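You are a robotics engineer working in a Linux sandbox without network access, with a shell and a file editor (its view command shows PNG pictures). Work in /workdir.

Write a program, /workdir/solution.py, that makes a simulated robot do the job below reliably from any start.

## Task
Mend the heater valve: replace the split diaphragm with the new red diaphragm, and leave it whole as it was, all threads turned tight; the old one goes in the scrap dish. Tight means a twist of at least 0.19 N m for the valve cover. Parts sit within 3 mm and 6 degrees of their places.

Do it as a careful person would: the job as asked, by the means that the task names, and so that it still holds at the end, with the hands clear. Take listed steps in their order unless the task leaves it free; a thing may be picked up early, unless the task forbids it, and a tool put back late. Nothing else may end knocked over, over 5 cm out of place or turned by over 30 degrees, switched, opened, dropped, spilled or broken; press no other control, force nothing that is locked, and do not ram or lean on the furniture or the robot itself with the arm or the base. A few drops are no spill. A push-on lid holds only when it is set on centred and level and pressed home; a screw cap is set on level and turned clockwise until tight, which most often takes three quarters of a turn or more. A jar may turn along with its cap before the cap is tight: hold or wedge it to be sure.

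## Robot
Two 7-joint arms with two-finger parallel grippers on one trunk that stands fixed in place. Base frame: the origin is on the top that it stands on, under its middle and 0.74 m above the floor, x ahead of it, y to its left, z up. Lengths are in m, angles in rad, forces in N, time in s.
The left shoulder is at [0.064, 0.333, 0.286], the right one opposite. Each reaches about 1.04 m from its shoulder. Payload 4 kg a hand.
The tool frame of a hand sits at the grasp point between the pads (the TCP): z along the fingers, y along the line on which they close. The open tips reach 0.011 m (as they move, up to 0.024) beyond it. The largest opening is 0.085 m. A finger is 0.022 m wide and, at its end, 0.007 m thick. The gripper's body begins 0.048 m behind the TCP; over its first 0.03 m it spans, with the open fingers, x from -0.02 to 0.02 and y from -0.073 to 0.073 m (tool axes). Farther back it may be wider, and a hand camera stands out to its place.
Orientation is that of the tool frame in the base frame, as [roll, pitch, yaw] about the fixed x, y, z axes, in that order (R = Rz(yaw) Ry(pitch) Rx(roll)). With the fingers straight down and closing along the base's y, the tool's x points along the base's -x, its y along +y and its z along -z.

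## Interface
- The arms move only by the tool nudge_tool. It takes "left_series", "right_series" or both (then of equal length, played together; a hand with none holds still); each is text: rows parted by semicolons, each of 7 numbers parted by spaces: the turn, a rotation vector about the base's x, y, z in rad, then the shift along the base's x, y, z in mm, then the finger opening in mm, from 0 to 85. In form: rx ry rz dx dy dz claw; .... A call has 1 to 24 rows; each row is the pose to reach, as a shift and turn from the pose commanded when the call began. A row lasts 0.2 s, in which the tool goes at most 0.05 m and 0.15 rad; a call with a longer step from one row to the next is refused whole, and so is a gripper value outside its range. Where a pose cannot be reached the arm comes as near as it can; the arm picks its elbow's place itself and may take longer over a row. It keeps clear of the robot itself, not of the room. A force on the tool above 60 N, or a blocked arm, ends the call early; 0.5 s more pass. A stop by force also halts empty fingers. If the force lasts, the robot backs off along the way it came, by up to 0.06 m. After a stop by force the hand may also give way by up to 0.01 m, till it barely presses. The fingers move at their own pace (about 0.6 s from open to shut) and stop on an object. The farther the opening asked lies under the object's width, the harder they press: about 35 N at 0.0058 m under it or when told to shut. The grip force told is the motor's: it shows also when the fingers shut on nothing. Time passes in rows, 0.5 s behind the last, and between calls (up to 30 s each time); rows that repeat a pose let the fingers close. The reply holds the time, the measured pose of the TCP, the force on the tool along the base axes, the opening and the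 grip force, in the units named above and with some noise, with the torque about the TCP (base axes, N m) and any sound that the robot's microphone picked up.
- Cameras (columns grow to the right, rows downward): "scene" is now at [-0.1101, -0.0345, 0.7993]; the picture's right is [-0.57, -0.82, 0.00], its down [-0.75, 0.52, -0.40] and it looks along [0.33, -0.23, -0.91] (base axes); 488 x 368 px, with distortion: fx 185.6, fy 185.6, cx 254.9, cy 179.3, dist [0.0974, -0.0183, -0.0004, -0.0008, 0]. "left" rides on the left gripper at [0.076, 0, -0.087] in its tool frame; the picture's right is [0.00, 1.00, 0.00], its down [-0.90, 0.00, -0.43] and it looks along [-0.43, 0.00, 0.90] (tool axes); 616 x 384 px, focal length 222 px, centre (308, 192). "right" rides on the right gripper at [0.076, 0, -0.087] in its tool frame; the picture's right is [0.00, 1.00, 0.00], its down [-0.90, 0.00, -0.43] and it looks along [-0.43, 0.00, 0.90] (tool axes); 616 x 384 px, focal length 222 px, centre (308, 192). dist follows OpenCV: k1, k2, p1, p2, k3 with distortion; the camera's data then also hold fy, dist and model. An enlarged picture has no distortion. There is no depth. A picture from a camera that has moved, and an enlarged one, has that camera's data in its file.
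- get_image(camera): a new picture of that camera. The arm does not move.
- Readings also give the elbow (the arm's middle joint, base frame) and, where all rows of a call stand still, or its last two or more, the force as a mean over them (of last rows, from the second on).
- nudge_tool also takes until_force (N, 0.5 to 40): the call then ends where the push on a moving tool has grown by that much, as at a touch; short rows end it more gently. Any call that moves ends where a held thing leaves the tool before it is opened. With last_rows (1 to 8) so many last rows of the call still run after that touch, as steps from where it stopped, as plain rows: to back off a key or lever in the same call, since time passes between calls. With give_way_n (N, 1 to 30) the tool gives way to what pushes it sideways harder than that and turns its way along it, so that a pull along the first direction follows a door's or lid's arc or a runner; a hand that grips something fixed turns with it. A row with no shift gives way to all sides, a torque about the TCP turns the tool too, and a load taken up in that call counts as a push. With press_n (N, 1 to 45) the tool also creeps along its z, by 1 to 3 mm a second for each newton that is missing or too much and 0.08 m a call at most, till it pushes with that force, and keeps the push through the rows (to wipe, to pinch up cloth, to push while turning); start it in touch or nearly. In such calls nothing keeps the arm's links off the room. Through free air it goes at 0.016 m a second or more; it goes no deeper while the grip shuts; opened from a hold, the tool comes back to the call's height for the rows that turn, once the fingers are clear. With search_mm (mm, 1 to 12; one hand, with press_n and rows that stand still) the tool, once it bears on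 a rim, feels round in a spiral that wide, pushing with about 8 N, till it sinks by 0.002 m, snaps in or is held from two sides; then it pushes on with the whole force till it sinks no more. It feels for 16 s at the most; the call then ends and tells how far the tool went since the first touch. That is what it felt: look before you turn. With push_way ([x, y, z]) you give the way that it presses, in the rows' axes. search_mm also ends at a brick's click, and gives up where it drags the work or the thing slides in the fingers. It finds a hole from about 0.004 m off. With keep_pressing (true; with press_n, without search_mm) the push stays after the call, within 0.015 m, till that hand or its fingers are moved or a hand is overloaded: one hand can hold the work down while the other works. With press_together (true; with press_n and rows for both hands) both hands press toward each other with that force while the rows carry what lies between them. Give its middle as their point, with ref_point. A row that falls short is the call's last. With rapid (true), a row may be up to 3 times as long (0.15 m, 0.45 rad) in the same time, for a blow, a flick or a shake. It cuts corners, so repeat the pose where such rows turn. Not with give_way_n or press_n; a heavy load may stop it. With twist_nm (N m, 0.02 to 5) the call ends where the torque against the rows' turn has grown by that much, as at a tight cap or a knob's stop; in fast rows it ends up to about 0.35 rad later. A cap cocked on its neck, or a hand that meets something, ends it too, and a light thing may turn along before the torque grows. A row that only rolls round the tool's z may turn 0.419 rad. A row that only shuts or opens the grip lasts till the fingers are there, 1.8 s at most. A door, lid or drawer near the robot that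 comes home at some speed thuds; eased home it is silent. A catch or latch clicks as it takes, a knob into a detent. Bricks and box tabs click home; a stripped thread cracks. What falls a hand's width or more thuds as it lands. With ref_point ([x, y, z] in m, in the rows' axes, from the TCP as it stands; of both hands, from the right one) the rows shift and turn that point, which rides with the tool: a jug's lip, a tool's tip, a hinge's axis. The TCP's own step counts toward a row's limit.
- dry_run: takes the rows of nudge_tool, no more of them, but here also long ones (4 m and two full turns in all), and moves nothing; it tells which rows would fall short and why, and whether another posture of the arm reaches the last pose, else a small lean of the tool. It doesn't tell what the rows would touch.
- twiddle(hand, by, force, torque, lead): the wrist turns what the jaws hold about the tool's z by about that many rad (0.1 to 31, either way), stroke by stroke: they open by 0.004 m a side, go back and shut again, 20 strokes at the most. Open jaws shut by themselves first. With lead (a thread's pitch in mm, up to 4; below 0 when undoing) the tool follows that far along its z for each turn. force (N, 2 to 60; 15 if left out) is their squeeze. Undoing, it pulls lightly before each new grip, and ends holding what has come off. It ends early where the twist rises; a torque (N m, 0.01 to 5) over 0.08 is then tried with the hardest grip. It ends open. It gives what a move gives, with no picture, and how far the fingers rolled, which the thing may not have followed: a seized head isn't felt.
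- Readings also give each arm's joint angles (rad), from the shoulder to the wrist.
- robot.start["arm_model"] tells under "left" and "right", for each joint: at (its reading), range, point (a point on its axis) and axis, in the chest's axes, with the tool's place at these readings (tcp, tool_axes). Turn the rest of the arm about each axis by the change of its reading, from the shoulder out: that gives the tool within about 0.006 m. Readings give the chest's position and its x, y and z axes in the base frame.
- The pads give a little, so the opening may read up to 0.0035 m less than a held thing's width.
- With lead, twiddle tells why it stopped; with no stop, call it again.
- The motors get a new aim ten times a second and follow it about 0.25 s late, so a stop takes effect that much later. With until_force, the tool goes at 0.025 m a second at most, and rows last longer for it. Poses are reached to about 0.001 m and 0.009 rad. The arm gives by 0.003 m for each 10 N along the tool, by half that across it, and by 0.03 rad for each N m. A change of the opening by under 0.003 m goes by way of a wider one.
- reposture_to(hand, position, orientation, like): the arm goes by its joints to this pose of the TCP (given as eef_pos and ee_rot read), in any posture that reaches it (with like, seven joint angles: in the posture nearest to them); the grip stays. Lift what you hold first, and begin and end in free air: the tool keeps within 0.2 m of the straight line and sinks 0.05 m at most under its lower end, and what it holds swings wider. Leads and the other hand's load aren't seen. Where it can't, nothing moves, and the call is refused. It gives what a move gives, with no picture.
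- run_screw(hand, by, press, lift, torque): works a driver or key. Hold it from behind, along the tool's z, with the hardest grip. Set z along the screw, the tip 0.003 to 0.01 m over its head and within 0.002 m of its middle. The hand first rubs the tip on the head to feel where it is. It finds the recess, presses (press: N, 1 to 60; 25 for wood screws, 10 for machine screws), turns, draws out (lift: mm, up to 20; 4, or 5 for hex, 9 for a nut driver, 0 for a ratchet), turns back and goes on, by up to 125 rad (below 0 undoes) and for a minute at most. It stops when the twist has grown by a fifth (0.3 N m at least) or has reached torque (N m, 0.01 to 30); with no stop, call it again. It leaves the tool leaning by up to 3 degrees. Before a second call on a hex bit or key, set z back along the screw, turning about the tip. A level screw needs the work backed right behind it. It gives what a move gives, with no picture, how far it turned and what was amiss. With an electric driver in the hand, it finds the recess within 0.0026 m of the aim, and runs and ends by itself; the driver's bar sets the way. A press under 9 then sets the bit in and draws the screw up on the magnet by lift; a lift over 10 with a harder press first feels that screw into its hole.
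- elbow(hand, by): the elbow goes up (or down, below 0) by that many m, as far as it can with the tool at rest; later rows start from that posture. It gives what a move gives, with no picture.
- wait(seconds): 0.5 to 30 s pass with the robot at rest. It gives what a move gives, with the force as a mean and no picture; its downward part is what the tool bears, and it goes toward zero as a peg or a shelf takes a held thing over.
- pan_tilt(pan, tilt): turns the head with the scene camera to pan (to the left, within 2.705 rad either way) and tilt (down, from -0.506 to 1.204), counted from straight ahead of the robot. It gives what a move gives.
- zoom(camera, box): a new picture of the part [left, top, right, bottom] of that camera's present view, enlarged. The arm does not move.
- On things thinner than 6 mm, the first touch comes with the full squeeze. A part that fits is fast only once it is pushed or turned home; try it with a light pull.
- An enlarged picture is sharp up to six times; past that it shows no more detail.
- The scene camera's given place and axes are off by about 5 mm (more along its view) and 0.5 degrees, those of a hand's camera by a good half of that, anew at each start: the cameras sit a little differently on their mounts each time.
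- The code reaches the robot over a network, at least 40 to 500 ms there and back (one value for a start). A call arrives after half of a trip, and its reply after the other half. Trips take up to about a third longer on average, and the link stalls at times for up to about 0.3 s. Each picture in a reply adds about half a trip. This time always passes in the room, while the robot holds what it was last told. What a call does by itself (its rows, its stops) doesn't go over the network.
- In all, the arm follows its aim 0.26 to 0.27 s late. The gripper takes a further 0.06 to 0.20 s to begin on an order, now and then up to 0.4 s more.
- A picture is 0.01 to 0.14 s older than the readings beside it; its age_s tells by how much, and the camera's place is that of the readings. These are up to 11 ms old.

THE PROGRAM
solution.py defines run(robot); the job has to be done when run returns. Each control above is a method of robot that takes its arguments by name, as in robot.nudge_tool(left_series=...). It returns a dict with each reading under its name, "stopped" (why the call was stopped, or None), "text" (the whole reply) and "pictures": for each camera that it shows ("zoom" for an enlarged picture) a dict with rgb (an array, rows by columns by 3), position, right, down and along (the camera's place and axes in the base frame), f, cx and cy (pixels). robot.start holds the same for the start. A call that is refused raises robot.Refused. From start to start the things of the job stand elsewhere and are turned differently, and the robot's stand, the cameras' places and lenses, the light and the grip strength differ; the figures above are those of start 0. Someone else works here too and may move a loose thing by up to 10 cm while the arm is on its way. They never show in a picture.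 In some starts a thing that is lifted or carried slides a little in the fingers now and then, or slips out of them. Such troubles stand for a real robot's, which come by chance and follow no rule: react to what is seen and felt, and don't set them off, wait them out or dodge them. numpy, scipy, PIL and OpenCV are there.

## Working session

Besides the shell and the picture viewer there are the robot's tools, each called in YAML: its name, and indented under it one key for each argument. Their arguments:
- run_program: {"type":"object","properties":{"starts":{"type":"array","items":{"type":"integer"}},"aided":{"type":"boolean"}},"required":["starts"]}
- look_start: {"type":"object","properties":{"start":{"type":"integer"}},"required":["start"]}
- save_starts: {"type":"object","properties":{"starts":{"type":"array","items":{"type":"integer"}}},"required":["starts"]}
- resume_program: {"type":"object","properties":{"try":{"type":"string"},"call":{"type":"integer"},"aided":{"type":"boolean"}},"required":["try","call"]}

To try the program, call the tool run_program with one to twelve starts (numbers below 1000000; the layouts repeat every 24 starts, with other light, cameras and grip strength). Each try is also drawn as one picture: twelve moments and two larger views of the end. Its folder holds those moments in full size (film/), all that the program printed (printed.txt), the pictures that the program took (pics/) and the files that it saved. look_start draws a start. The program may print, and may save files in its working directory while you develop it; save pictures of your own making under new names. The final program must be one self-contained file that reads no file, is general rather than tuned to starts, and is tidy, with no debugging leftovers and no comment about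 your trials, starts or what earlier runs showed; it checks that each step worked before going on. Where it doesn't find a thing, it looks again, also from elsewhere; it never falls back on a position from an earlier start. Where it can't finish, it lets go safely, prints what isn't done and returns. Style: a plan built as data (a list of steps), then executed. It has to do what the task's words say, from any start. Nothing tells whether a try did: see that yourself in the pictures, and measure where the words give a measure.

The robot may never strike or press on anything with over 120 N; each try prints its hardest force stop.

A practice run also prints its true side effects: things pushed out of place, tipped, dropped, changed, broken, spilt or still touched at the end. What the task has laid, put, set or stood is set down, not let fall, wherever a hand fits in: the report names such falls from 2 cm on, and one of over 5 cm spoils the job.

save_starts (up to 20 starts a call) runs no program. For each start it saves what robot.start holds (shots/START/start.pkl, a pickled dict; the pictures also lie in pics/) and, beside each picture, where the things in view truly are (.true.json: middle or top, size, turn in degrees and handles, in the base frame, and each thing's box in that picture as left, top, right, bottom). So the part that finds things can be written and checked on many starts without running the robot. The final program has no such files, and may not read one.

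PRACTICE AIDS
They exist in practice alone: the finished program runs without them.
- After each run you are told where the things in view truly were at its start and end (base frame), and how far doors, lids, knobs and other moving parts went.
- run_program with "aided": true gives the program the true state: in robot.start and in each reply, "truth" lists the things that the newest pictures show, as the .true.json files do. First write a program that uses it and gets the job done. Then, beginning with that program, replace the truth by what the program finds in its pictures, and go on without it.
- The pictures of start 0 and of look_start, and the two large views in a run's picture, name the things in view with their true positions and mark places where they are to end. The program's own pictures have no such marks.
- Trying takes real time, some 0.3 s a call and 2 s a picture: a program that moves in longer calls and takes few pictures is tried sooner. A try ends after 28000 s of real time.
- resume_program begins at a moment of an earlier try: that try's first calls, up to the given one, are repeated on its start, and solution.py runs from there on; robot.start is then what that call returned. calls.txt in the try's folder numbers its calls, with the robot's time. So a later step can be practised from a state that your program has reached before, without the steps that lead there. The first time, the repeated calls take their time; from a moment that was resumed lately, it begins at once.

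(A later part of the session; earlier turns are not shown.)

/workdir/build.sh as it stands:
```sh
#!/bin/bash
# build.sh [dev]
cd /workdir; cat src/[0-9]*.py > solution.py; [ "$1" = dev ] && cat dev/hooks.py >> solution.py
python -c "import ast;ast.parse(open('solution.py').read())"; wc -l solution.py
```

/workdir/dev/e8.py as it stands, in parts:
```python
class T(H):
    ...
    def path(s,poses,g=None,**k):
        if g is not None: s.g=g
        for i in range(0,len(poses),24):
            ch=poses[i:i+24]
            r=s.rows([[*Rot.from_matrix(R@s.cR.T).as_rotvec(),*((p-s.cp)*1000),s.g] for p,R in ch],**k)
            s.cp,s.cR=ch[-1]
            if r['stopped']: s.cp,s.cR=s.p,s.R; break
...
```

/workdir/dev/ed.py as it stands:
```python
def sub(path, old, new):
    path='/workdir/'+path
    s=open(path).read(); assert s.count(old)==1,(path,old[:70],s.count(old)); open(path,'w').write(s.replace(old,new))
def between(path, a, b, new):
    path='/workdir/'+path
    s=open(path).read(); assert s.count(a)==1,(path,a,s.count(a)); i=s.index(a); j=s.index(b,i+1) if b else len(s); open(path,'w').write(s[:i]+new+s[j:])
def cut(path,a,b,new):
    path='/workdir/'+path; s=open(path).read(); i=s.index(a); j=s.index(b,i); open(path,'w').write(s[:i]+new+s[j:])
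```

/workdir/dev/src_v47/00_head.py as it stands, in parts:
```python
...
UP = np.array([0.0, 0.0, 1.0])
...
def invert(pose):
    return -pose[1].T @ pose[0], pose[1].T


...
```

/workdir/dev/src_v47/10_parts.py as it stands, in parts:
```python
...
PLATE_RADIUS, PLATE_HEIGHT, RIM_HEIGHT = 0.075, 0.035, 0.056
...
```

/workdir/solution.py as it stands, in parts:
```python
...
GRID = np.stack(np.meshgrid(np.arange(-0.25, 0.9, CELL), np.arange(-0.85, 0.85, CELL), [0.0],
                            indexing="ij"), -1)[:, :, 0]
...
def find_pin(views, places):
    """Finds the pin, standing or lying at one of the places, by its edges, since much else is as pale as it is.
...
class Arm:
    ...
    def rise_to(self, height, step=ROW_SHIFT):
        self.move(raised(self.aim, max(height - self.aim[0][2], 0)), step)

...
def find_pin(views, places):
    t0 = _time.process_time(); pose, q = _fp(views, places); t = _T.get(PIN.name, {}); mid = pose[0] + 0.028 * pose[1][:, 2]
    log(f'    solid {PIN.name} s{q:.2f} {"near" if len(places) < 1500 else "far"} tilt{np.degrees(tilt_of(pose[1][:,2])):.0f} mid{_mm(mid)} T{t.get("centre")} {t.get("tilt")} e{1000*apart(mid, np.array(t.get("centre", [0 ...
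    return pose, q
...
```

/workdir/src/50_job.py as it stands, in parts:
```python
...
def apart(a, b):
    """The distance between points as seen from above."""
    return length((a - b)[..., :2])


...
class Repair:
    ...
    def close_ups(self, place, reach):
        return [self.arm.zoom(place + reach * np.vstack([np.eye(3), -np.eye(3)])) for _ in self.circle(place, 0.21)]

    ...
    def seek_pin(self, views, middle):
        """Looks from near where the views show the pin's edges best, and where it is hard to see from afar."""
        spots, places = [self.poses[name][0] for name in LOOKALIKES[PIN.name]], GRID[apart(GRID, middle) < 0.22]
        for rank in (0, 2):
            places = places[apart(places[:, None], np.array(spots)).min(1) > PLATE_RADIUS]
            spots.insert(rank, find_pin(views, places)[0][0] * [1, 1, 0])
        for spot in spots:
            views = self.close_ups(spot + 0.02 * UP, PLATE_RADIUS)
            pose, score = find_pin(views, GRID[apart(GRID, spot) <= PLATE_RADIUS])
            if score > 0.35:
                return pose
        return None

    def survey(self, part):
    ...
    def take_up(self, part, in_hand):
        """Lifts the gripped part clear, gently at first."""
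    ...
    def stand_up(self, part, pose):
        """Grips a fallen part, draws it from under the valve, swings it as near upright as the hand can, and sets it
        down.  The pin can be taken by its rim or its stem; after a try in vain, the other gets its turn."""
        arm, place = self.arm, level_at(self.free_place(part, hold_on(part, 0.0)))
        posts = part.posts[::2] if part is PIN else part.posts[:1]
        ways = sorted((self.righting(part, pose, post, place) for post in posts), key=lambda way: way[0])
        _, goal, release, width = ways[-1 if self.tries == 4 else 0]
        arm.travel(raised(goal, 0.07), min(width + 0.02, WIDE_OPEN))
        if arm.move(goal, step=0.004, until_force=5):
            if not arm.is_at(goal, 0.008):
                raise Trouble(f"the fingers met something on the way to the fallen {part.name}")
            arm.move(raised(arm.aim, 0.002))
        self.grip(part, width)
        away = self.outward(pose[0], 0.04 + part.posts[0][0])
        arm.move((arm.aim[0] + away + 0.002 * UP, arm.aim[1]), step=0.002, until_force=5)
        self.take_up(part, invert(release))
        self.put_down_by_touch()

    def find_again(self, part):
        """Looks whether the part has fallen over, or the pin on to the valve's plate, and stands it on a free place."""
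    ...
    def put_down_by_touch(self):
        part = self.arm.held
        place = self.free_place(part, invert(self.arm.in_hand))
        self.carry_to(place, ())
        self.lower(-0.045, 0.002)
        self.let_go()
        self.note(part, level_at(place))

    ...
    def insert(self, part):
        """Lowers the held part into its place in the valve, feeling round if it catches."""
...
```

```bash
cd /workdir && python - <<'E'
import sys; sys.path.insert(0,'dev')
from ed import sub
sub('src/50_job.py','''        self.take_up(part, invert(release))
        self.put_down_by_touch()
''','''        self.take_up(part, invert(release))
        arm.rise_to(0.09, step=0.012)
        self.put_down_by_touch()
''')
sub('src/50_job.py','''        for spot in spots:
            views = self.close_ups(spot + 0.02 * UP, PLATE_RADIUS)
            pose, score = find_pin(views, GRID[apart(GRID, spot) <= PLATE_RADIUS])
            if score > 0.35:
                return pose
        return None
''','''        finds = [(None, 0.25)]
        for spot in spots:
            pose, score = find_pin(self.close_ups(spot + 0.02 * UP, PLATE_RADIUS), GRID[apart(GRID, spot) <= PLATE_RADIUS])
            # The dish and what lies in it have edges much like the pin's.
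            finds.append((pose, score - 0.12 * (spot is spots[-1])))
            if score > 0.35:
                break
        return max(finds, key=lambda find: find[1])[0]
''')
E
grep -n "LOOKALIKES" src/*.py; ./build.sh; awk 'length>120' solution.py; cat src/00_head.py src/10_parts.py
```

```text
src/10_parts.py:31:LOOKALIKES = {PIN.name: ("valve", DISH.name), COVER.name: ("valve",), DISH.name: ("valve",)}
src/50_job.py:154:        others = set(self.room.things) - set(LOOKALIKES.get(thing.name, ()))
src/50_job.py:320:        spots, places = [self.poses[name][0] for name in LOOKALIKES[PIN.name]], GRID[apart(GRID, middle) < 0.22]
1830 solution.py
            pose, score = find_pin(self.close_ups(spot + 0.02 * UP, PLATE_RADIUS), GRID[apart(GRID, spot) <= PLATE_RADIUS])
"""Mend the heater valve: open it, swap the diaphragm, and close it tight again.

One hand does the work and sees with its own camera.  Lengths are in m, angles in rad.
A pose is a pair (point, axes): a place, and a 3 x 3 matrix with the axes as its columns.
"""
from collections import namedtuple
from contextlib import suppress
from itertools import product

import cv2
import numpy as np
from scipy import ndimage
from scipy.optimize import least_squares
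from scipy.spatial.transform import Rotation, Slerp

UP = np.array([0.0, 0.0, 1.0])
TURN = 2 * np.pi


class Trouble(Exception):
    """A step did not work out; it may be tried again."""


# ---------------------------------------------------------------- geometry

def length(v):
    return np.linalg.norm(v, axis=-1)


def unit(v):
    return v / np.maximum(length(v), 1e-12)[..., None]


def dot(a, b):
    return (a * b).sum(-1)


def wrap(angle, period=TURN):
    return (angle + period / 2) % period - period / 2


def heading(yaw):
    """Level unit vectors that point along yaw."""
    return np.stack([np.cos(yaw), np.sin(yaw), 0 * np.asarray(yaw)], -1)


def turn_by(vector):
    return Rotation.from_rotvec(vector).as_matrix()


def turn_of(axes):
    return Rotation.from_matrix(axes).as_rotvec()


def tipped_to(axis):
    """The least turn that takes the vertical to this axis."""
    normal = np.cross(UP, axis) + [1e-9, 0.0, 0.0]
    return turn_by(unit(normal) * np.arctan2(length(normal), axis[..., 2])[..., None])


def tilt_of(axis):
    return float(np.arccos(np.clip(axis[2], -1, 1)))


def compose(a, b):
    return a[0] + (a[1] @ b[0][..., None])[..., 0], a[1] @ b[1]


def invert(pose):
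    return -pose[1].T @ pose[0], pose[1].T


def raised(pose, by):
    return pose[0] + by * UP, pose[1]


def hand_axes(yaw, lean):
    """Tool axes with a level closing line, the camera on the side of yaw, and the wrist
    leaning toward that side by lean."""
    yaw, lean = np.broadcast_arrays(yaw, lean)
    side, c, s = heading(yaw), np.cos(lean)[..., None], np.sin(lean)[..., None]
    x, z = c * side - s * UP, -s * side - c * UP
    return np.stack([x, np.cross(z, x), z], -1)


def yaw_and_lean(axes):
    yaw = np.arctan2(axes[..., 0, 1], -axes[..., 1, 1])
    return yaw, np.arctan2(-dot(axes[..., 2], heading(yaw)), -axes[..., 2, 2])

# ---------------------------------------------------------------- the things

# A round part, measured from the middle of its foot.
#   edges: circles at which a shade ends, as (shade, radius, height on the side that faces the
#          camera, height on the far side, +1 if the shade lies inside and -1 if outside)
#   posts: upright cylinders (radius, bottom, top) that make it up; the last one is gripped
#   seat:  height of its foot in the valve;  bite: height down to which the pads may reach
#   guide: the last length of its way into the valve, on which it can no longer go astray
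Part = namedtuple("Part", "name edges posts seat bite guide", defaults=(None, None, 0.0008))
UNSEEN = np.nan

COVER = Part("valve cover", (("yellow", 0.0378, 0.0012, 0.0141, 1), ("light", 0.0035, 0.0545, 0.0545, -1)),
             ((0.0375, 0.0, 0.014), (0.026, 0.014, 0.031), (0.0155, 0.031, 0.054)), 0.045, 0.036)
PIN = Part("push pin", (("white", 0.01845, 0.0017, 0.003, 1),),
           ((0.0185, 0.0, 0.003), (0.0105, 0.003, 0.019), (0.003, 0.019, 0.056)), 0.053, 0.023, 0.007)
NEW = Part("red diaphragm", (("red", 0.028, 0.0024, 0.005, 1),),
           ((0.028, 0.0, 0.005), (0.007, 0.005, 0.018)), 0.050, 0.0075)
OLD = NEW._replace(name="split diaphragm", edges=(("black", *NEW.edges[0][1:]),))

# The shut valve is known by its cover, the open one by its rim and what lies within.
SHUT = Part("valve", (("yellow", 0.0378, UNSEEN, 0.0594, 1),), ((0.0375, 0.0, 0.076), (0.0155, 0.076, 0.099)))
WHOLE = SHUT._replace(edges=(("yellow", 0.0378, 0.046, 0.0594, 1), ("yellow", 0.003, UNSEEN, 0.1076, -1)))
RIM = ("brass", 0.0332, UNSEEN, 0.056, 1)
EMPTY = Part("valve", (RIM, ("brass", 0.02165, 0.051, 0.051, -1)), ((0.035, 0.0, 0.05), (0.007, 0.05, 0.068)))
WORN = EMPTY._replace(edges=(RIM, ("brass", 0.02845, 0.0546, 0.0549, -1)))
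MENDED = EMPTY._replace(edges=(RIM, ("brass", 0.029, 0.0562, 0.0545, -1)))
DISH = Part("scrap dish", None, ((0.072, 0.0, 0.02),))

# The things that have the shade of a part.
LOOKALIKES = {PIN.name: ("valve", DISH.name), COVER.name: ("valve",), DISH.name: ("valve",)}

SURFACES = {"table": 0.0, "mat": 0.008}
PLATE_RADIUS, PLATE_HEIGHT, RIM_HEIGHT = 0.075, 0.035, 0.056
THREAD_LENGTH, THREAD_PITCH = 0.005, 0.002
DISH_SIDE, DISH_FLOOR = 0.11, 0.004

# The leaflet stands on a foot and leans back.  Its drawings (across, up the slope, radius)
# have the colours of the real parts.
LEAFLET_WIDTH, LEAFLET_DEPTH, LEAFLET_SLOPE, LEAFLET_LEAN = 0.42, 0.193, 0.305, np.pi / 6
LEAFLET_DRAWINGS = np.array([[0.134, 0.064, 0.03], [0.0, 0.082, 0.022], [-0.135, 0.082, 0.012],
                             [0.0, 0.229, 0.008], [-0.128, 0.195, 0.008]])
LEAFLET_BLANKS = np.array([[u, s] for u in (-0.195, -0.066, 0.06, 0.195) for s in (0.012, 0.14, 0.19, 0.235)])
FACE = turn_by([-LEAFLET_LEAN, 0, 0])


def leaflet_distance(leaflet, points):
    """Distance of points from the leaflet, whose pose is the middle of its front edge."""
    u, v, z = np.moveaxis((points - leaflet[0]) @ leaflet[1], -1, 0)
    front = z * np.sin(LEAFLET_LEAN) - v * np.cos(LEAFLET_LEAN)
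    top = LEAFLET_SLOPE * np.cos(LEAFLET_LEAN)
    section = np.maximum(np.maximum(front, -v), np.maximum(v - LEAFLET_DEPTH, z - top))
    side = np.abs(u) - LEAFLET_WIDTH / 2
    return np.hypot(np.maximum(section, 0), np.maximum(side, 0)) + np.minimum(np.maximum(section, side), 0)


def height_of(part):
    return part.posts[-1][2]


def boxes_of(posts):
    return np.array([[[-radius, -radius, bottom], [radius, radius, top]] for radius, bottom, top in posts])


def tip_reach(opening):
    """How far the fingertips stand out beyond the TCP."""
    return 0.0235 - 0.0125 * (opening / 0.085) ** 2


def finger_boxes(opening):
    """Boxes in the tool frame that enclose what the camera sees of its own gripper."""
    half, reach = opening / 2, tip_reach(opening)
    one = np.array([[[-0.012, half - 0.001, -0.05], [0.012, half + 0.0085, reach + 0.0005]],
                    [[-0.012, half, -0.05], [0.012, half + 0.016, reach - 0.007]],
                    [[-0.02, half, -0.08], [0.02, 0.04 + 0.9 * half, reach - 0.046]]])
    return np.vstack([one, np.sort(one * [1, -1, 1], axis=1), [[[-0.04, -0.075, -0.08], [0.018, 0.075, -0.05]]]])


def hidden(eye, points, screens):
    """Which points are screened from the eye; each named screen is a pose with boxes in it."""
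    found = np.zeros(points.shape[:-1], bool)
    for (origin, axes), boxes in screens.values():
        start = (eye - origin) @ axes
        slowness = 1 / (np.moveaxis((points - eye) @ axes, -1, 0) + 1e-12)
        for low, high in boxes:
            enter, leave = 0.0, 0.995
            for k in range(3):
                a, b = (low[k] - start[k]) * slowness[k], (high[k] - start[k]) * slowness[k]
                enter, leave = np.maximum(enter, np.minimum(a, b)), np.minimum(leave, np.maximum(a, b))
            found |= enter < leave
    return found
```

```bash
cd /workdir && cat src/20_vision.py
```

```text
# ---------------------------------------------------------------- seeing

CELL = 0.004
GRID = np.stack(np.meshgrid(np.arange(-0.25, 0.9, CELL), np.arange(-0.85, 0.85, CELL), [0.0],
                            indexing="ij"), -1)[:, :, 0]
ROUND = heading(np.linspace(0, TURN, 96, endpoint=False))
EDGE_NOISE = 0.0004
TABLE_HUE, STEEL_HUE = (-0.245, -0.155), (0.0, 0.0)


def above(value, limit, softness):
    return np.clip(0.5 + (value - limit) / (2 * softness), 0, 1)


def hues_of(rgb):
    """The hue of each pixel, as the logarithms of red and of blue over green, and its brightness."""
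    smooth = cv2.GaussianBlur(rgb, (0, 0), 0.8) + 4
    return np.log(smooth[..., 0] / smooth[..., 1]), np.log(smooth[..., 2] / smooth[..., 1]), smooth.max(-1)


def white_balance(views, hue):
    """The gains of red, green and blue that bring the surface of about this hue to just that hue."""
    red, blue, light = hues_of(np.vstack([view.rgb for view in views]))
    red, blue = red - hue[0], blue - hue[1]
    chosen = (np.abs(red + blue) < 0.18) & (np.abs(red - blue) < 0.5) & (light > 40) & (light < 235)
    return np.exp([-np.median(red[chosen]), 0, -np.median(blue[chosen])]) if chosen.sum() > 2000 else np.ones(3)


def shades_of(rgb):
    """How far each pixel belongs to each kind of surface, from 0 to 1."""
    red, blue, light = hues_of(rgb)
    lit, dark = above(light, 22, 6), np.clip(0.4 * np.percentile(light, 70), 18, 60)
    green = lit * above(-red - blue, 0.2, 0.06) * above(-red, 0.07, 0.04)
    warm = lit * above(red - blue, 0.65, 0.15) * above(red, 0.03, 0.06)
    teal = above(blue - red, 0.42, 0.1)
    grey = (1 - green) * (1 - warm)
    reddish = above(red, 0.62, 0.15)
    return {"green": green, "table": green * (1 - teal), "mat": green * teal, "warm": warm, "grey": grey,
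            "red": warm * reddish, "brass": warm * (1 - reddish), "light": np.log(light),
            "yellow": above(light, 14, 4) * above(-blue, 0.42, 0.14) * (1 - reddish),
            "white": (1 - warm) * above(red, -0.07, 0.035) * above(light, 60, 12),
            "black": (1 - green) * above(np.log(dark), np.log(light), 0.25)}


def sample(image, pixels):
    flat = pixels.reshape(-1, 2) - 0.5
    return ndimage.map_coordinates(image, flat.T[::-1], order=1, mode="nearest").reshape(pixels.shape[:-1])


def shifted(pose, motion):
    """The pose, shifted by the first three numbers and turned by the last three, in its own axes."""
    return compose(pose, (motion[:3], turn_by(motion[3:])))


class View:
    """A picture with its camera.  The gains take out the camera's colour cast, and the mount tells
    how it truly sits, as a small motion."""

    def __init__(self, picture, gains, mount, screens):
        self.rgb = (picture["rgb"] * gains).astype(np.float32)
        self.shades = shades_of(self.rgb)
        self.told = (np.array(picture["position"]),
                     np.array([picture["right"], picture["down"], picture["along"]]).T)
        self.focal, self.centre = picture["f"], np.array([picture["cx"], picture["cy"]])
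        self.mount, self.screens = mount, screens

    @property
    def camera(self):
        return shifted(self.told, self.mount)

    def project(self, points, mount=None):
        """Pixels of points, and the size of a pixel there."""
        place, axes = self.camera if mount is None else shifted(self.told, mount)
        local = (points - place) @ axes
        size = np.maximum(local[..., 2], 1e-6) / self.focal
        return self.centre + local[..., :2] / size[..., None], size

    def sees(self, points, screens=None):
        pixels = self.project(points)[0]
        inside = ((pixels > 3) & (pixels < np.array(self.rgb.shape[1::-1]) - 3)).all(-1)
        inside[inside] = ~hidden(self.camera[0], points[inside], {**self.screens, **(screens or {})})
        return inside

    def shade_at(self, shade, points):
        """The shade at the points, zero where they are not seen, and where they are seen."""
        seen = self.sees(points)
        values = np.zeros(seen.shape, np.float32)
        values[seen] = sample(self.shades[shade], self.project(points[seen])[0])
        return values, seen.astype(np.float32)

    def outline(self, part, pose, reach):
        """Looks for the part's edges within reach of where this pose puts them."""
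        eye = (self.camera[0] - pose[0]) @ pose[1]
        local, outward, shades = [], [], []
        for shade, radius, near, far, sign in part.edges:
            height = np.where(ROUND @ eye > radius, near, far)
            chosen = np.isfinite(height) & (np.arange(len(ROUND)) % (1 if radius > 0.01 else 4) == 0)
            local.append((radius * ROUND + height[:, None] * UP)[chosen])
            outward.append(sign * ROUND[chosen])
            shades += [shade] * chosen.sum()
        local, outward = np.vstack(local), np.vstack(outward)
        seen = self.sees(pose[0] + local @ pose[1].T, {part.name: (pose, boxes_of(part.posts[-1:]))})
        local, outward, shades = local[seen], outward[seen], np.array(shades)[seen]
        if not seen.any():
            return Outline(local, outward[:, :2], outward[:, :2], 0)

        pixels, size = self.project(pose[0] + local @ pose[1].T)
        along, out = (self.project(pose[0] + (local + 1e-5 * way) @ pose[1].T)[0] - pixels
                      for way in (np.cross(UP, outward), outward))
        normals = unit(along[:, ::-1] * [1, -1])
        normals *= np.sign(dot(normals, out))[:, None]
        span, band = int(reach / size.mean()) + 2, int(np.clip(0.0008 / size.mean(), 2, 5))
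        steps = np.arange(-span - 2 * band, span + 2 * band + 1.0)
        lines = pixels[:, None] + steps[:, None] * normals[:, None]
        values = sum(sample(self.shades[shade], lines) * (shades == shade)[:, None] for shade in set(shades))
        mean = ndimage.uniform_filter1d(values, 2 * band - 1)
        middle = np.arange(2 * band, len(steps) - 2 * band)
        fall = mean[:, middle - band] - mean[:, middle + band]
        best = middle[np.argmax(fall - 0.2 * np.abs(steps[middle]) / span, 1)]
        rows = np.arange(len(best))
        found = fall[rows, best - middle[0]] > 0.5

        # The edge lies where the colour is half way from the inner one to the outer one.
        close = lines[rows[:, None], best[:, None] + np.arange(-2 * band, 2 * band + 1)]
        colours = np.stack([sample(self.rgb[..., k], close) for k in range(3)], -1)
        inner, outer = colours[:, :band].mean(1), colours[:, -band:].mean(1)
        contrast = (inner - outer)[:, None]
        share = dot(colours[:, band:-band] - outer[:, None], contrast) / (dot(contrast, contrast) + 1)
        offsets = steps[best] - band - 0.5 + np.clip(share, 0, 1).sum(1)
        places = pixels + offsets[:, None] * normals
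        return Outline(local[found], places[found], normals[found], len(found))

    def misfit(self, outline, pose, mount=None):
        """How far, in m, the edges found lie from where this pose puts them."""
        pixels, size = self.project(pose[0] + outline.local @ pose[1].T, mount)
        return dot(pixels - outline.pixels, outline.normals) * size


# Edge points found: on the part, in the picture, their normals, and how many points were in sight.
Outline = namedtuple("Outline", "local pixels normals sought")


def solve(errors, first):
    """Finds the numbers, each expected near zero within one, that leave the least errors."""
    def residuals(numbers):
        scaled = errors(numbers) / EDGE_NOISE
        return np.concatenate([np.sign(scaled) * np.sqrt(np.log1p(scaled ** 2)), numbers])
    return least_squares(residuals, first, max_nfev=25).x


def agreement(part, view, pose):
    """The share of the part's edges that the picture shows where this pose puts it."""
    outline = view.outline(part, pose, 0.001)
    return (np.abs(view.misfit(outline, pose)) < 0.0007).sum() / max(outline.sought, 20)


def fit(part, views, frame, slack, within=None, reaches=(0.007, 0.004, 0.002, 0.001)):
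    """Fits the part to its edges by moving a frame, in which it lies, by about slack (six numbers).
    Gives its pose and how well the pictures agree with that."""
    def pose_at(numbers):
        moved = shifted(frame, numbers * slack)
        return moved if within is None else compose(moved, within)

    numbers = np.zeros(6)
    for reach in reaches:
        outlines = [view.outline(part, pose_at(numbers), reach) for view in views]
        numbers = solve(lambda x: np.concatenate([view.misfit(outline, pose_at(x))
                                                  for view, outline in zip(views, outlines)]), numbers)
    pose = pose_at(numbers)
    return pose, min(agreement(part, view, pose) for view in views)


def flats_of(view, top):
    """The yaw of the narrowest grip on the cover's eight-sided boss, which lies midway between the
    directions of the edges that are seen round its top."""
    ticks = np.arange(-0.02, 0.02, 0.00025)
    offsets = np.stack(np.meshgrid(ticks, ticks, [0.0], indexing="ij"), -1)[:, :, 0]
    light = sample(view.shades["light"], view.project(top + offsets)[0])
    across, along = (ndimage.gaussian_filter(light, 1.5, order) for order in ((1, 0), (0, 1)))
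    slope = across + 1j * along
    outward = np.cos(np.angle(slope) - np.arctan2(offsets[..., 1], offsets[..., 0])) ** 2 > 0.8
    chosen = outward & (np.abs(length(offsets) - 0.016) < 0.0022) & view.sees(top + offsets)
    return float(np.angle(-(np.abs(slope) * np.exp(8j * np.angle(slope)))[chosen].sum()) / 8)


def calibrate(views, valve):
    """Finds how the camera sits on the hand, from views of the whole valve standing still."""
    slack = np.array([0.003] * 3 + [0.006] * 3 + [0.02] * 2)
    poses = [fit(WHOLE, [view], fit(SHUT, [view], valve, FREE)[0], FREE, reaches=(0.002, 0.001))[0] for view in views]
    outlines = [view.outline(WHOLE, pose, 0.001) for view, pose in zip(views, poses)]

    def pose_at(numbers):
        return valve[0] + np.append(numbers[6:] * slack[6:], 0), valve[1]

    def errors(numbers):
        return np.concatenate([view.misfit(outline, pose_at(numbers), numbers[:6] * slack[:6])
                               for view, outline in zip(views, outlines)])

    rough = least_squares(lambda x: np.append(errors(x) / EDGE_NOISE, x), np.zeros(8), loss="soft_l1").x
    numbers = solve(errors, rough)
    return numbers[:6] * slack[:6], pose_at(numbers), float(np.median(np.abs(errors(numbers))))


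SLIDING = np.array([0.02, 0.02, 0.0, 0.0, 0.0, 0.0])
FREE = np.array([0.02, 0.02, 0.01, 0.0, 0.0, 0.0])
TUMBLING = np.array([0.02, 0.02, 0.01, 0.2, 0.2, 0.0])
SLIPPING = np.array([0.004, 0.0005, 0.004, 0.0, 0.06, 0.0])


def matches(views, shade, height, patterns):
    """For each place on the table, how well the shade at this height fits the best of the patterns,
    in the mean of the views that show it.  A pattern is a list of (mask, weight)."""
    maps = [view.shade_at(shade, GRID + height * UP) for view in views]
    best = 0
    for pattern in patterns:
        total = count = 0
        for values, seen in maps:
            score, shown = 0, True
            for mask, weight in pattern:
                kernel = (mask / mask.sum()).astype(np.float32)
                amount, share = (cv2.filter2D(layer, -1, kernel, borderType=cv2.BORDER_CONSTANT)
                                 for layer in (values, seen))
                score = score + weight * amount / np.maximum(share, 0.01)
                shown = shown & (share > 0.5)
            total, count = total + shown * score, count + shown
        best = np.maximum(best, total / np.maximum(count, 1))
    return best


PATCH = np.stack(np.meshgrid(*[np.arange(-24, 25) * CELL] * 2, indexing="ij"), -1)


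def peaks(score, least):
    """The places where the score peaks above this value, as (score, place)."""
    tops = (score == ndimage.maximum_filter(score, 11)) & (score > least)
    return list(zip(score[tops], GRID[tops]))


def spot_part(views, part, feet, least):
    """Likely places of the part's foot, at any of these heights, as (score, place)."""
    distance, (shade, radius, _, top, _) = length(PATCH), part.edges[0]
    around = (distance > radius + 0.005) & (distance < radius + 0.015)
    pattern = [(distance < radius - 0.002, 1.0), (around, -1.0)]
    if RIM in part.edges:
        pattern = [(np.abs(distance - 0.031) < 0.003, 1.2), (distance < 0.017, -0.8), (around, -0.5)]
    return [(score, place + foot * UP) for foot in feet
            for score, place in peaks(matches(views, shade, foot + top - 0.002, [pattern]), least)]


def spot_dish(views):
    """Likely places of the dish: a grey square, at the height of its rim, with the table all round."""
    sides = [np.abs(PATCH @ turn_by(yaw * UP)[:2, :2]).max(-1) - DISH_SIDE / 2
             for yaw in np.arange(0, TURN / 4, TURN / 32)]
    patterns = [[(side < -0.001, 1.0), ((side > 0) & (side < 0.012), -1.0)] for side in sides]
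    return peaks(matches(views, "grey", height_of(DISH), patterns), 0.55)


def climb(scores, guesses, moves, steps, kept):
    """Improves the best guesses by moves of these sizes in turn; gives the very best, and its score."""
    for step in steps:
        guesses = np.unique(guesses.round(6), axis=0)
        guesses = (guesses[np.argsort(-scores(guesses))[:kept], None] + step * moves).reshape(-1, moves.shape[1])
    final = scores(guesses)
    return guesses[np.argmax(final)], final.max()


# A guess at how a fallen part lies is a place for its middle and a direction for its axis.  These moves vary it.
NUDGES = np.vstack([np.zeros(6), np.eye(6), -np.eye(6)]) * [1, 1, 1, 40, 40, 40]


def overlap(shade, view, place, cell):
    """Gives a function that tells the area which solids share with the shade that the view shows round
    the place, and the area of both together.  A solid is given by the corner points of each of its posts."""
    ticks = np.arange(-0.06, 0.06, cell)
    right, down, _ = view.camera[1].T
    values, seen = view.shade_at(shade, place + ticks[:, None, None] * down + ticks[:, None] * right)
    pixel, size = view.project(place)

    def scores(solids):
        corners = np.clip(((view.project(solids)[0] - pixel) * size - ticks[0]) / cell, -500, 500)
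        drawn = np.zeros((len(solids), *seen.shape), np.uint8)
        for canvas, posts in zip(drawn, (16 * corners).astype(np.int32)):
            for post in posts:
                cv2.fillConvexPoly(canvas, cv2.convexHull(post), 1, shift=4)
        both, covered = (drawn.reshape(len(solids), -1) @ layer.ravel() for layer in (values, seen))
        return np.array([both, covered + values.sum() - both]) * cell ** 2

    return scores


def fit_solid(part, views, place):
    """Finds, by its silhouettes, a part that may lie any way up near the place.  It is likelier to rest
    on a surface that is seen round it, and upright.  Gives its pose and a score up to 1."""
    middle = height_of(part) / 3 * UP
    rings = np.array([np.vstack([radius * ROUND[::6] + z * UP for z in ends]) for radius, *ends in part.posts]) - middle
    mat = np.mean([view.shade_at("mat", place * [1, 1, 0] + 0.04 * ROUND)[0] for view in views])
    floors = [height for height, near in zip(SURFACES.values(), (mat < 0.6, mat > 0.15)) if near]

    def improve(starts, cell, steps):
        """Climbs from each start; gives the best first."""
        tests = [overlap(part.edges[0][0], view, starts[0][:3], cell) for view in views]

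        def scores(guesses):
            solids = guesses[:, None, None, :3] + np.einsum("nij,pkj->npki", tipped_to(guesses[:, 3:]), rings)
            afloat = np.abs(solids[..., 2].min((1, 2))[:, None] - floors).min(1)
            shared, joint = sum(test(solids) for test in tests)
            upright = unit(guesses[:, 3:])[:, 2] > 0.97
            return shared / (joint + 0.0001) - 10 * np.clip(afloat - 0.001, 0, 0.01) + 0.015 * upright

        return sorted((climb(scores, start[None], NUDGES, steps, 1) for start in starts), key=lambda end: -end[1])

    axes = [UP, -UP] + [np.sin(tilt) * heading(yaw) + np.cos(tilt) * UP
                        for tilt in (0.9, 1.8, 2.6) for yaw in np.arange(0, TURN - 0.3, 0.75 / np.sin(tilt))]
    rough = improve([np.append(place + middle, axis) for axis in axes], 0.002, np.repeat([0.006, 0.003], 5))
    best, score = improve([guess for guess, _ in rough[:10]], 0.001, np.repeat([0.0015, 0.0007], 7))[0]
    axes = tipped_to(best[3:])
    return (best[:3] - axes @ middle, axes), score


def edge_match(part, middle, view, place):
    """Gives a function that tells, for guesses near the place, how well the view shows edges of any colour
    along the part's rims and flanks."""
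    points, ways = [], []
    for radius, bottom, top in part.posts:
        ring = heading(np.linspace(0, TURN, round(TURN * radius / 0.005), endpoint=False))
        flanks = [[x, 0, z] for x in (-radius, radius) for z in np.arange(bottom + 0.004, top, 0.005)]
        points += [*(radius * ring + top * UP), *flanks]
        ways += [*np.cross(UP, ring), *[UP] * len(flanks)]
    dashes = np.array(points) - middle + np.multiply.outer([0, 0.0001], ways)
    blur = max(0.001 / view.project(place)[1].clip(0.0001), 0.7)
    down, right = (ndimage.gaussian_filter(view.shades["light"], 0.7 * blur, order) for order in ((1, 0), (0, 1)))
    slope = (blur * (right + 1j * down)) ** 2
    grain = ndimage.gaussian_filter(slope / (np.abs(slope) + 0.02 ** 2), blur)

    def scores(guesses):
        axis = unit(guesses[:, 3:])
        side = unit(np.cross(view.camera[0] - guesses[:, :3], axis))
        axes = np.stack([side, np.cross(axis, side), axis], 1)
        starts, ends = view.project(guesses[:, None, :3] + dashes[:, None] @ axes)[0]
        along = -(sample(grain, starts) * (unit(ends - starts) @ [1, -1j]) ** 2).real
        return along.mean(1) * view.sees(guesses[:, :3])

    return scores


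def find_pin(views, places):
    """Finds the pin, standing or lying at one of the places, by its edges, since much else is as pale as it is.
    Gives its pose and a score up to 1."""
    middle = 0.011 * UP
    rests = [[*(middle + floor * UP), *UP] for floor in (0.001, 0.007, RIM_HEIGHT)]
    rests += [[*(0.016 * UP), *(way - 0.35 * UP)] for way in ROUND[::3]]
    guesses = (np.pad(places, ((0, 0), (0, 3)))[:, None] + rests).reshape(-1, 6)
    white = np.max([view.shade_at("white", guesses[:, :3])[0] for view in views], 0)
    tests = [edge_match(PIN, middle, view, places.mean(0)) for view in views]

    def scores(guesses):
        batches = np.array_split(guesses, len(guesses) // 2000 + 1)
        return np.concatenate([np.mean([test(batch) for test in tests], 0) for batch in batches])

    best, score = climb(scores, guesses[white >= white.max() / 2], NUDGES, np.repeat([0.002, 0.001], 5), 300)
    axes = tipped_to(best[3:])
    return (best[:3] - axes @ middle, axes), score


def find_leaflet(views):
    """Finds the leaflet by its drawings, its paper and the table before it; None if none is seen."""
    def on_face(places):
        return np.insert(places, 1, 0, axis=-1) @ FACE.T

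    drawn = on_face((LEAFLET_DRAWINGS[:, None, :2] + LEAFLET_DRAWINGS[:, None, 2:] * ROUND[::16, :2]).reshape(-1, 2))
    edge = np.linspace(-0.2, 0.2, 11)[:, None] * [1, 0, 0]
    samples = [("warm", drawn), ("grey", on_face(LEAFLET_BLANKS)), ("green", edge - [0, 0.012, 0]),
               ("grey", edge + on_face(np.array([0, 0.012])))]

    def scores(places):
        axes = turn_by(places[:, 2:] * UP)
        total = 1
        for shade, local in samples:
            points = places[:, None] * [1, 1, 0] + np.einsum("nij,kj->nki", axes, local)
            hits = sights = 0
            for view in views:
                before = dot(view.camera[0] - points[:, 0], axes @ FACE[:, 1]) < 0
                values, seen = view.shade_at(shade, points)
                hits, sights = hits + before * values.sum(1), sights + before * seen.sum(1)
            total = total * hits / (sights + 0.15 * len(local))
        return total

    guesses = [np.zeros((1, 3))]
    yaws = np.linspace(0, TURN, 60, endpoint=False)
    for view in views:
        _, _, stats, centres = cv2.connectedComponentsWithStats((view.shades["warm"] > 0.5).astype(np.uint8))
        place, axes = view.camera
        for index in 1 + np.argsort(-stats[1:, cv2.CC_STAT_AREA])[:6]:
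            ray = axes @ np.append((centres[index] - view.centre) / view.focal, 1)
            for drawing in on_face(LEAFLET_DRAWINGS[:, :2]):
                point = place + ray * (drawing[2] - place[2]) / min(ray[2], -0.05)
                guesses.append((point - turn_by(yaws[:, None] * UP) @ drawing) * [1, 1, 0] + yaws[:, None] * UP)
    moves = np.stack(np.meshgrid(*[[-1, 0, 1]] * 3), -1).reshape(-1, 3) * [1, 1, 5]
    best, score = climb(scores, np.vstack(guesses), moves, (0.012, 0.008, 0.004, 0.002), 40)
    return (best * [1, 1, 0], turn_by(best[2] * UP)) if score > 0.35 else None
```

```bash
cd /workdir && python - <<'E'
import sys; sys.path.insert(0,'dev')
from ed import sub
sub('src/50_job.py','''            pose, score = find_pin(self.close_ups(spot + 0.02 * UP, PLATE_RADIUS), GRID[apart(GRID, spot) <= PLATE_RADIUS])
''','''            views = self.close_ups(spot + 0.02 * UP, PLATE_RADIUS)
            pose, score = find_pin(views, GRID[apart(GRID, spot) <= PLATE_RADIUS])
''')
E
./build.sh; awk 'length>120' solution.py; cp solution.py dev/solution_v49.py; cp -r src dev/src_v49
```

```text
1831 solution.py
```

run_program:
  starts: [432,433,434,435,436,437,438,439,440,441,442,443]

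```text
start 432: the program ran to its end; ended at 533 s after 266 calls; force stops 0; side effects: none; picture: runs/049_start432/film.png
truly, at the start (base frame, m): heater valve middle [0.231, -0.298, 0.028], turned 57.0 degrees; red diaphragm middle [0.108, -0.552, 0.017], turned 81.0 degrees; valve cover middle [0.231, -0.298, 0.072], turned 57.0 degrees; scrap top [0.125, -0.09, 0.004], turned 90.0 degrees
truly, at the end (base frame, m): heater valve middle [0.229, -0.295, 0.028], turned 66.0 degrees; red diaphragm middle [0.229, -0.295, 0.059], turned -163.0 degrees; valve cover middle [0.229, -0.295, 0.072], turned 105.0 degrees; split diaphragm middle [0.123, -0.092, 0.013], turned 58.0 degrees; scrap top [0.125, -0.09, 0.004], turned 90.0 degrees; scrap dish middle [0.125, -0.09, 0.01], turned 90.0 degrees; heater valve leaflet middle [-0.117, -0.359, 0.133], turned 91.0 degrees
The valve is mended.

start 433: the program ran to its end; ended at 495 s after 255 calls; force stops 0; side effects: none; picture: runs/049_start433/film.png
truly, at the start (base frame, m): heater valve middle [0.354, -0.272, 0.028], turned -43.0 degrees; red diaphragm middle [0.159, -0.088, 0.017], turned -103.0 degrees; push pin middle [0.354, -0.272, 0.081], turned -43.0 degrees; valve cover middle [0.354, -0.272, 0.072], turned -43.0 degrees; scrap top [0.412, -0.454, 0.004], turned -37.0 degrees; heater valve leaflet middle [0.487, -0.122, 0.133], turned -47.0 degrees; scrap dish middle [0.412, -0.454, 0.01], turned -37.0 degrees
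truly, at the end (base frame, m): heater valve middle [0.352, -0.273, 0.028], turned -41.0 degrees; red diaphragm middle [0.352, -0.273, 0.059], turned -155.0 degrees; push pin middle [0.353, -0.273, 0.081], turned -50.0 degrees; valve cover middle [0.352, -0.273, 0.072], turned 1.0 degrees; split diaphragm middle [0.409, -0.452, 0.013], turned -57.0 degrees; scrap top [0.412, -0.454, 0.004], turned -37.0 degrees; scrap dish middle [0.412, -0.454, 0.01], turned -37.0 degrees; heater valve leaflet middle [0.487, -0.122, 0.133], turned -47.0 degrees
The valve is mended.

start 434: the program ran to its end; ended at 531 s after 284 calls; force stops 0; side effects: none; picture: runs/049_start434/film.png
truly, at the start (base frame, m): heater valve middle [0.263, -0.206, 0.028], turned -38.0 degrees; red diaphragm middle [0.077, -0.152, 0.017], turned -125.0 degrees; valve cover middle [0.263, -0.206, 0.072], turned -38.0 degrees; scrap top [0.462, -0.15, 0.004], turned -3.0 degrees; scrap dish middle [0.462, -0.15, 0.01], turned -3.0 degrees; heater valve leaflet middle [0.338, 0.103, 0.133], turned -7.0 degrees
truly, at the end (base frame, m): heater valve middle [0.264, -0.206, 0.028], turned -39.0 degrees; red diaphragm middle [0.264, -0.206, 0.059], turned -175.0 degrees; push pin middle [0.264, -0.206, 0.081], turned -39.0 degrees; valve cover middle [0.264, -0.206, 0.072], turned 21.0 degrees; split diaphragm middle [0.461, -0.148, 0.013], turned -47.0 degrees; scrap top [0.462, -0.15, 0.004], turned -3.0 degrees; scrap dish middle [0.462, -0.15, 0.01], turned -3.0 degrees; heater valve leaflet middle [0.338, 0.103, 0.133], turned -7.0 degrees
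set the cover on: the valve cover slipped out of the fingers
The valve is mended.

start 435: the program ran to its end; ended at 569 s after 269 calls; force stops 0; side effects: none; picture: runs/049_start435/film.png
truly, at the start (base frame, m): heater valve middle [0.459, -0.014, 0.028], turned 96.0 degrees; red diaphragm middle [0.45, -0.198, 0.017], turned -121.0 degrees; push pin middle [0.459, -0.014, 0.081], turned 96.0 degrees; valve cover middle [0.459, -0.014, 0.072], turned 96.0 degrees; scrap top [0.438, 0.169, 0.004], turned 85.0 degrees; scrap dish middle [0.438, 0.169, 0.01], turned 85.0 degrees; repair mat middle [0.404, -0.237, 0.004], turned 87.0 degrees; heater valve leaflet middle [0.179, -0.01, 0.133], turned 92.0 degrees
truly, at the end (base frame, m): heater valve middle [0.459, -0.015, 0.028], turned 97.0 degrees; red diaphragm middle [0.459, -0.015, 0.059], turned -100.0 degrees; valve cover middle [0.459, -0.015, 0.072], turned 149.0 degrees; split diaphragm middle [0.439, 0.169, 0.013], turned 105.0 degrees; scrap top [0.438, 0.169, 0.004], turned 85.0 degrees; scrap dish middle [0.438, 0.169, 0.01], turned 85.0 degrees; heater valve leaflet middle [0.179, -0.01, 0.133], turned 92.0 degrees
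The valve is mended.

start 436: the program ran to its end; ended at 498 s after 243 calls; force stops 0; side effects: none; picture: runs/049_start436/film.png
truly, at the start (base frame, m): heater valve middle [0.183, 0.26, 0.028], turned -172.0 degrees; red diaphragm middle [0.277, 0.514, 0.017], turned -70.0 degrees; valve cover middle [0.183, 0.26, 0.072], turned -172.0 degrees; scrap top [0.066, 0.116, 0.004], turned -135.0 degrees; heater valve leaflet middle [0.323, 0.081, 0.133], turned -133.0 degrees; repair mat middle [0.3, 0.501, 0.004], turned -104.0 degrees
truly, at the end (base frame, m): heater valve middle [0.184, 0.26, 0.028], turned -172.0 degrees; valve cover middle [0.184, 0.26, 0.072], turned -95.0 degrees; split diaphragm middle [0.066, 0.117, 0.013], turned -179.0 degrees; scrap top [0.066, 0.116, 0.004], turned -135.0 degrees; scrap dish middle [0.066, 0.116, 0.01], turned -135.0 degrees; heater valve leaflet middle [0.323, 0.081, 0.133], turned -133.0 degrees
The valve is mended.

start 437: the program ran to its end; ended at 554 s after 274 calls; force stops 0; side effects: none; picture: runs/049_start437/film.png
truly, at the start (base frame, m): heater valve middle [0.298, 0.168, 0.028], turned 154.0 degrees; red diaphragm middle [0.467, 0.214, 0.017], turned -131.0 degrees; push pin middle [0.298, 0.168, 0.081], turned 154.0 degrees; valve cover middle [0.298, 0.168, 0.072], turned 154.0 degrees; scrap top [0.13, 0.159, 0.004], turned 170.0 degrees; heater valve leaflet middle [0.364, -0.104, 0.133], turned 161.0 degrees; repair mat middle [0.548, 0.234, 0.004], turned 177.0 degrees; scrap dish middle [0.13, 0.159, 0.01], turned 170.0 degrees
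truly, at the end (base frame, m): heater valve middle [0.297, 0.169, 0.028], turned 154.0 degrees; push pin middle [0.297, 0.17, 0.081], turned 146.0 degrees; valve cover middle [0.297, 0.169, 0.072], turned -143.0 degrees; split diaphragm middle [0.13, 0.157, 0.013], turned 86.0 degrees; scrap top [0.13, 0.159, 0.004], turned 170.0 degrees; scrap dish middle [0.13, 0.159, 0.01], turned 170.0 degrees; heater valve leaflet middle [0.364, -0.104, 0.133], turned 161.0 degrees
The valve is mended.

start 438: the program ran to its end; ended at 720 s after 355 calls; force stops 0; side effects: none; picture: runs/049_start438/film.png
truly, at the start (base frame, m): heater valve middle [0.268, 0.286, 0.028], turned -134.0 degrees; red diaphragm middle [0.192, 0.424, 0.017], turned -80.0 degrees; push pin middle [0.268, 0.286, 0.081], turned -134.0 degrees; valve cover middle [0.268, 0.286, 0.072], turned -134.0 degrees; scrap top [0.203, 0.078, 0.004], turned -84.0 degrees; heater valve leaflet middle [0.455, 0.28, 0.133], turned -90.0 degrees; scrap dish middle [0.203, 0.078, 0.01], turned -84.0 degrees; repair mat middle [0.202, 0.511, 0.004], turned -82.0 degrees
truly, at the end (base frame, m): heater valve middle [0.267, 0.285, 0.028], turned -133.0 degrees; valve cover middle [0.267, 0.285, 0.072], turned -97.0 degrees; split diaphragm middle [0.206, 0.078, 0.013], turned 153.0 degrees; scrap top [0.203, 0.078, 0.004], turned -84.0 degrees; scrap dish middle [0.203, 0.078, 0.01], turned -84.0 degrees; heater valve leaflet middle [0.457, 0.28, 0.133], turned -90.0 degrees
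fit the red diaphragm: the red diaphragm does not come away
fit the push pin: the push pin slipped out of the fingers
fit the push pin: the push pin is not between the fingers
The valve is mended.

start 439: the program ran to its end; ended at 591 s after 284 calls; force stops 0; side effects: none; picture: runs/049_start439/film.png
truly, at the start (base frame, m): heater valve middle [0.338, -0.289, 0.028], turned -31.0 degrees; red diaphragm middle [0.251, -0.198, 0.015], turned 76.0 degrees; push pin middle [0.338, -0.289, 0.081], turned -31.0 degrees; valve cover middle [0.338, -0.289, 0.072], turned -31.0 degrees; scrap top [0.408, -0.471, 0.004], turned -42.0 degrees; heater valve leaflet middle [0.423, -0.078, 0.133], turned -51.0 degrees; scrap dish middle [0.408, -0.471, 0.01], turned -42.0 degrees
truly, at the end (base frame, m): heater valve middle [0.339, -0.289, 0.028], turned -31.0 degrees; red diaphragm middle [0.339, -0.289, 0.059], turned 48.0 degrees; valve cover middle [0.339, -0.289, 0.072], turned 17.0 degrees; split diaphragm middle [0.408, -0.473, 0.013], turned -53.0 degrees; scrap top [0.408, -0.471, 0.004], turned -42.0 degrees; scrap dish middle [0.408, -0.471, 0.01], turned -42.0 degrees; heater valve leaflet middle [0.423, -0.078, 0.133], turned -51.0 degrees
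put the cover aside: the valve cover slipped out of the fingers
The valve is mended.

start 440: the program ran to its end; ended at 1014 s after 682 calls; force stops 0; side effects: none; picture: runs/049_start440/film.png
truly, at the start (base frame, m): heater valve middle [0.279, 0.282, 0.028], turned -90.0 degrees; red diaphragm middle [0.165, 0.333, 0.009], turned 32.0 degrees; push pin middle [0.279, 0.282, 0.081], turned -90.0 degrees; valve cover middle [0.279, 0.282, 0.072], turned -90.0 degrees; scrap top [0.125, 0.087, 0.004], turned -87.0 degrees; heater valve leaflet middle [0.446, 0.206, 0.133], turned -91.0 degrees; repair mat middle [0.188, 0.507, 0.004], turned -99.0 degrees; scrap dish middle [0.125, 0.087, 0.01], turned -87.0 degrees
truly, at the end (base frame, m): heater valve middle [0.279, 0.282, 0.028], turned -90.0 degrees; red diaphragm middle [0.104, 0.315, 0.009], turned 28.0 degrees; push pin middle [0.271, 0.13, 0.028], turned -143.0 degrees; valve cover middle [0.212, 0.472, 0.035], turned 180.0 degrees; split diaphragm middle [0.126, 0.085, 0.013], turned -180.0 degrees; scrap top [0.125, 0.087, 0.004], turned -87.0 degrees; heater valve leaflet middle [0.446, 0.206, 0.133], turned -91.0 degrees; repair mat middle [0.188, 0.507, 0.004], turned -99.0 degrees; scrap dish middle [0.125, 0.087, 0.01], turned -87.0 degrees
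fit the red diaphragm: the red diaphragm is not to be seen
fit the red diaphragm: the red diaphragm is not to be seen
fit the red diaphragm: the red diaphragm is not to be seen
fit the red diaphragm: the red diaphragm is not to be seen
fit the red diaphragm: the red diaphragm is not to be seen
fit the red diaphragm: the red diaphragm is not to be seen
fit the red diaphragm: the red diaphragm is not to be seen
fit the red diaphragm: the red diaphragm is not to be seen
fit the red diaphragm: the red diaphragm is not to be seen
fit the red diaphragm: the red diaphragm is not to be seen
fit the red diaphragm: the red diaphragm is not to be seen
fit the red diaphragm: the red diaphragm is not to be seen
fit the red diaphragm: the red diaphragm is not to be seen
fit the red diaphragm: the red diaphragm is not to be seen
fit the red diaphragm: the red diaphragm is not to be seen
fit the red diaphragm: the red diaphragm is not to be seen
fit the red diaphragm: the red diaphragm is not to be seen
fit the red diaphragm: the red diaphragm is not to be seen
fit the red diaphragm: the red diaphragm is not to be seen
fit the red diaphragm: the red diaphragm is not to be seen
fit the red diaphragm: the red diaphragm is not to be seen
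fit the red diaphragm: the red diaphragm is not to be seen
fit the red diaphragm: the red diaphragm is not to be seen
fit the red diaphragm: the red diaphragm is not to be seen
Not done: fit the red diaphragm; fit the push pin; set the cover on; screw the cover tight; see that the split diaphragm is still in the dish; take the hand clear

start 441: the program ran to its end; ended at 532 s after 255 calls; force stops 0; side effects: none; picture: runs/049_start441/film.png
truly, at the start (base frame, m): heater valve middle [0.326, -0.252, 0.028], turned 5.0 degrees; red diaphragm middle [0.153, -0.219, 0.017], turned -8.0 degrees; push pin middle [0.326, -0.252, 0.081], turned 5.0 degrees; valve cover middle [0.326, -0.252, 0.072], turned 5.0 degrees; scrap top [0.414, -0.449, 0.004], turned -45.0 degrees; heater valve leaflet middle [0.479, -0.132, 0.133], turned -46.0 degrees; scrap dish middle [0.414, -0.449, 0.01], turned -45.0 degrees
truly, at the end (base frame, m): heater valve middle [0.328, -0.252, 0.028], turned 5.0 degrees; red diaphragm middle [0.328, -0.253, 0.059], turned -45.0 degrees; push pin middle [0.328, -0.253, 0.081], turned -2.0 degrees; valve cover middle [0.328, -0.252, 0.072], turned 59.0 degrees; split diaphragm middle [0.415, -0.45, 0.013], turned -26.0 degrees; scrap top [0.414, -0.449, 0.004], turned -45.0 degrees; scrap dish middle [0.414, -0.449, 0.01], turned -45.0 degrees; heater valve leaflet middle [0.479, -0.132, 0.133], turned -46.0 degrees
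The valve is mended.

start 442: the program ran to its end; ended at 505 s after 255 calls; force stops 0; side effects: none; picture: runs/049_start442/film.png
truly, at the start (base frame, m): heater valve middle [0.286, 0.266, 0.028], turned -173.0 degrees; red diaphragm middle [0.247, 0.064, 0.009], turned -65.0 degrees; push pin middle [0.286, 0.266, 0.081], turned -173.0 degrees; valve cover middle [0.286, 0.266, 0.072], turned -173.0 degrees; scrap top [0.131, 0.139, 0.004], turned 171.0 degrees; heater valve leaflet middle [0.323, -0.098, 0.133], turned 177.0 degrees; repair mat middle [0.575, 0.171, 0.004], turned 151.0 degrees; scrap dish middle [0.131, 0.139, 0.01], turned 171.0 degrees
truly, at the end (base frame, m): heater valve middle [0.286, 0.266, 0.028], turned -173.0 degrees; valve cover middle [0.286, 0.266, 0.072], turned -114.0 degrees; split diaphragm middle [0.13, 0.139, 0.013], turned 105.0 degrees; scrap top [0.131, 0.139, 0.004], turned 171.0 degrees; scrap dish middle [0.131, 0.139, 0.01], turned 171.0 degrees; heater valve leaflet middle [0.323, -0.098, 0.133], turned 177.0 degrees
The valve is mended.

start 443: the program ran to its end; ended at 500 s after 259 calls; force stops 0; side effects: none; picture: runs/049_start443/film.png
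truly, at the start (base frame, m): heater valve middle [0.229, 0.304, 0.028], turned -88.0 degrees; red diaphragm middle [0.235, 0.481, 0.017], turned 39.0 degrees; push pin middle [0.229, 0.304, 0.081], turned -88.0 degrees; valve cover middle [0.229, 0.304, 0.072], turned -88.0 degrees; scrap top [0.13, 0.079, 0.004], turned -96.0 degrees; heater valve leaflet middle [0.431, 0.277, 0.133], turned -84.0 degrees; repair mat middle [0.175, 0.49, 0.004], turned -90.0 degrees; scrap dish middle [0.13, 0.079, 0.01], turned -96.0 degrees
truly, at the end (base frame, m): heater valve middle [0.229, 0.303, 0.028], turned -88.0 degrees; valve cover middle [0.229, 0.303, 0.072], turned -74.0 degrees; split diaphragm middle [0.134, 0.079, 0.013], turned -125.0 degrees; scrap top [0.13, 0.079, 0.004], turned -96.0 degrees; scrap dish middle [0.13, 0.079, 0.01], turned -96.0 degrees; heater valve leaflet middle [0.431, 0.277, 0.133], turned -84.0 degrees
The valve is mended.
```

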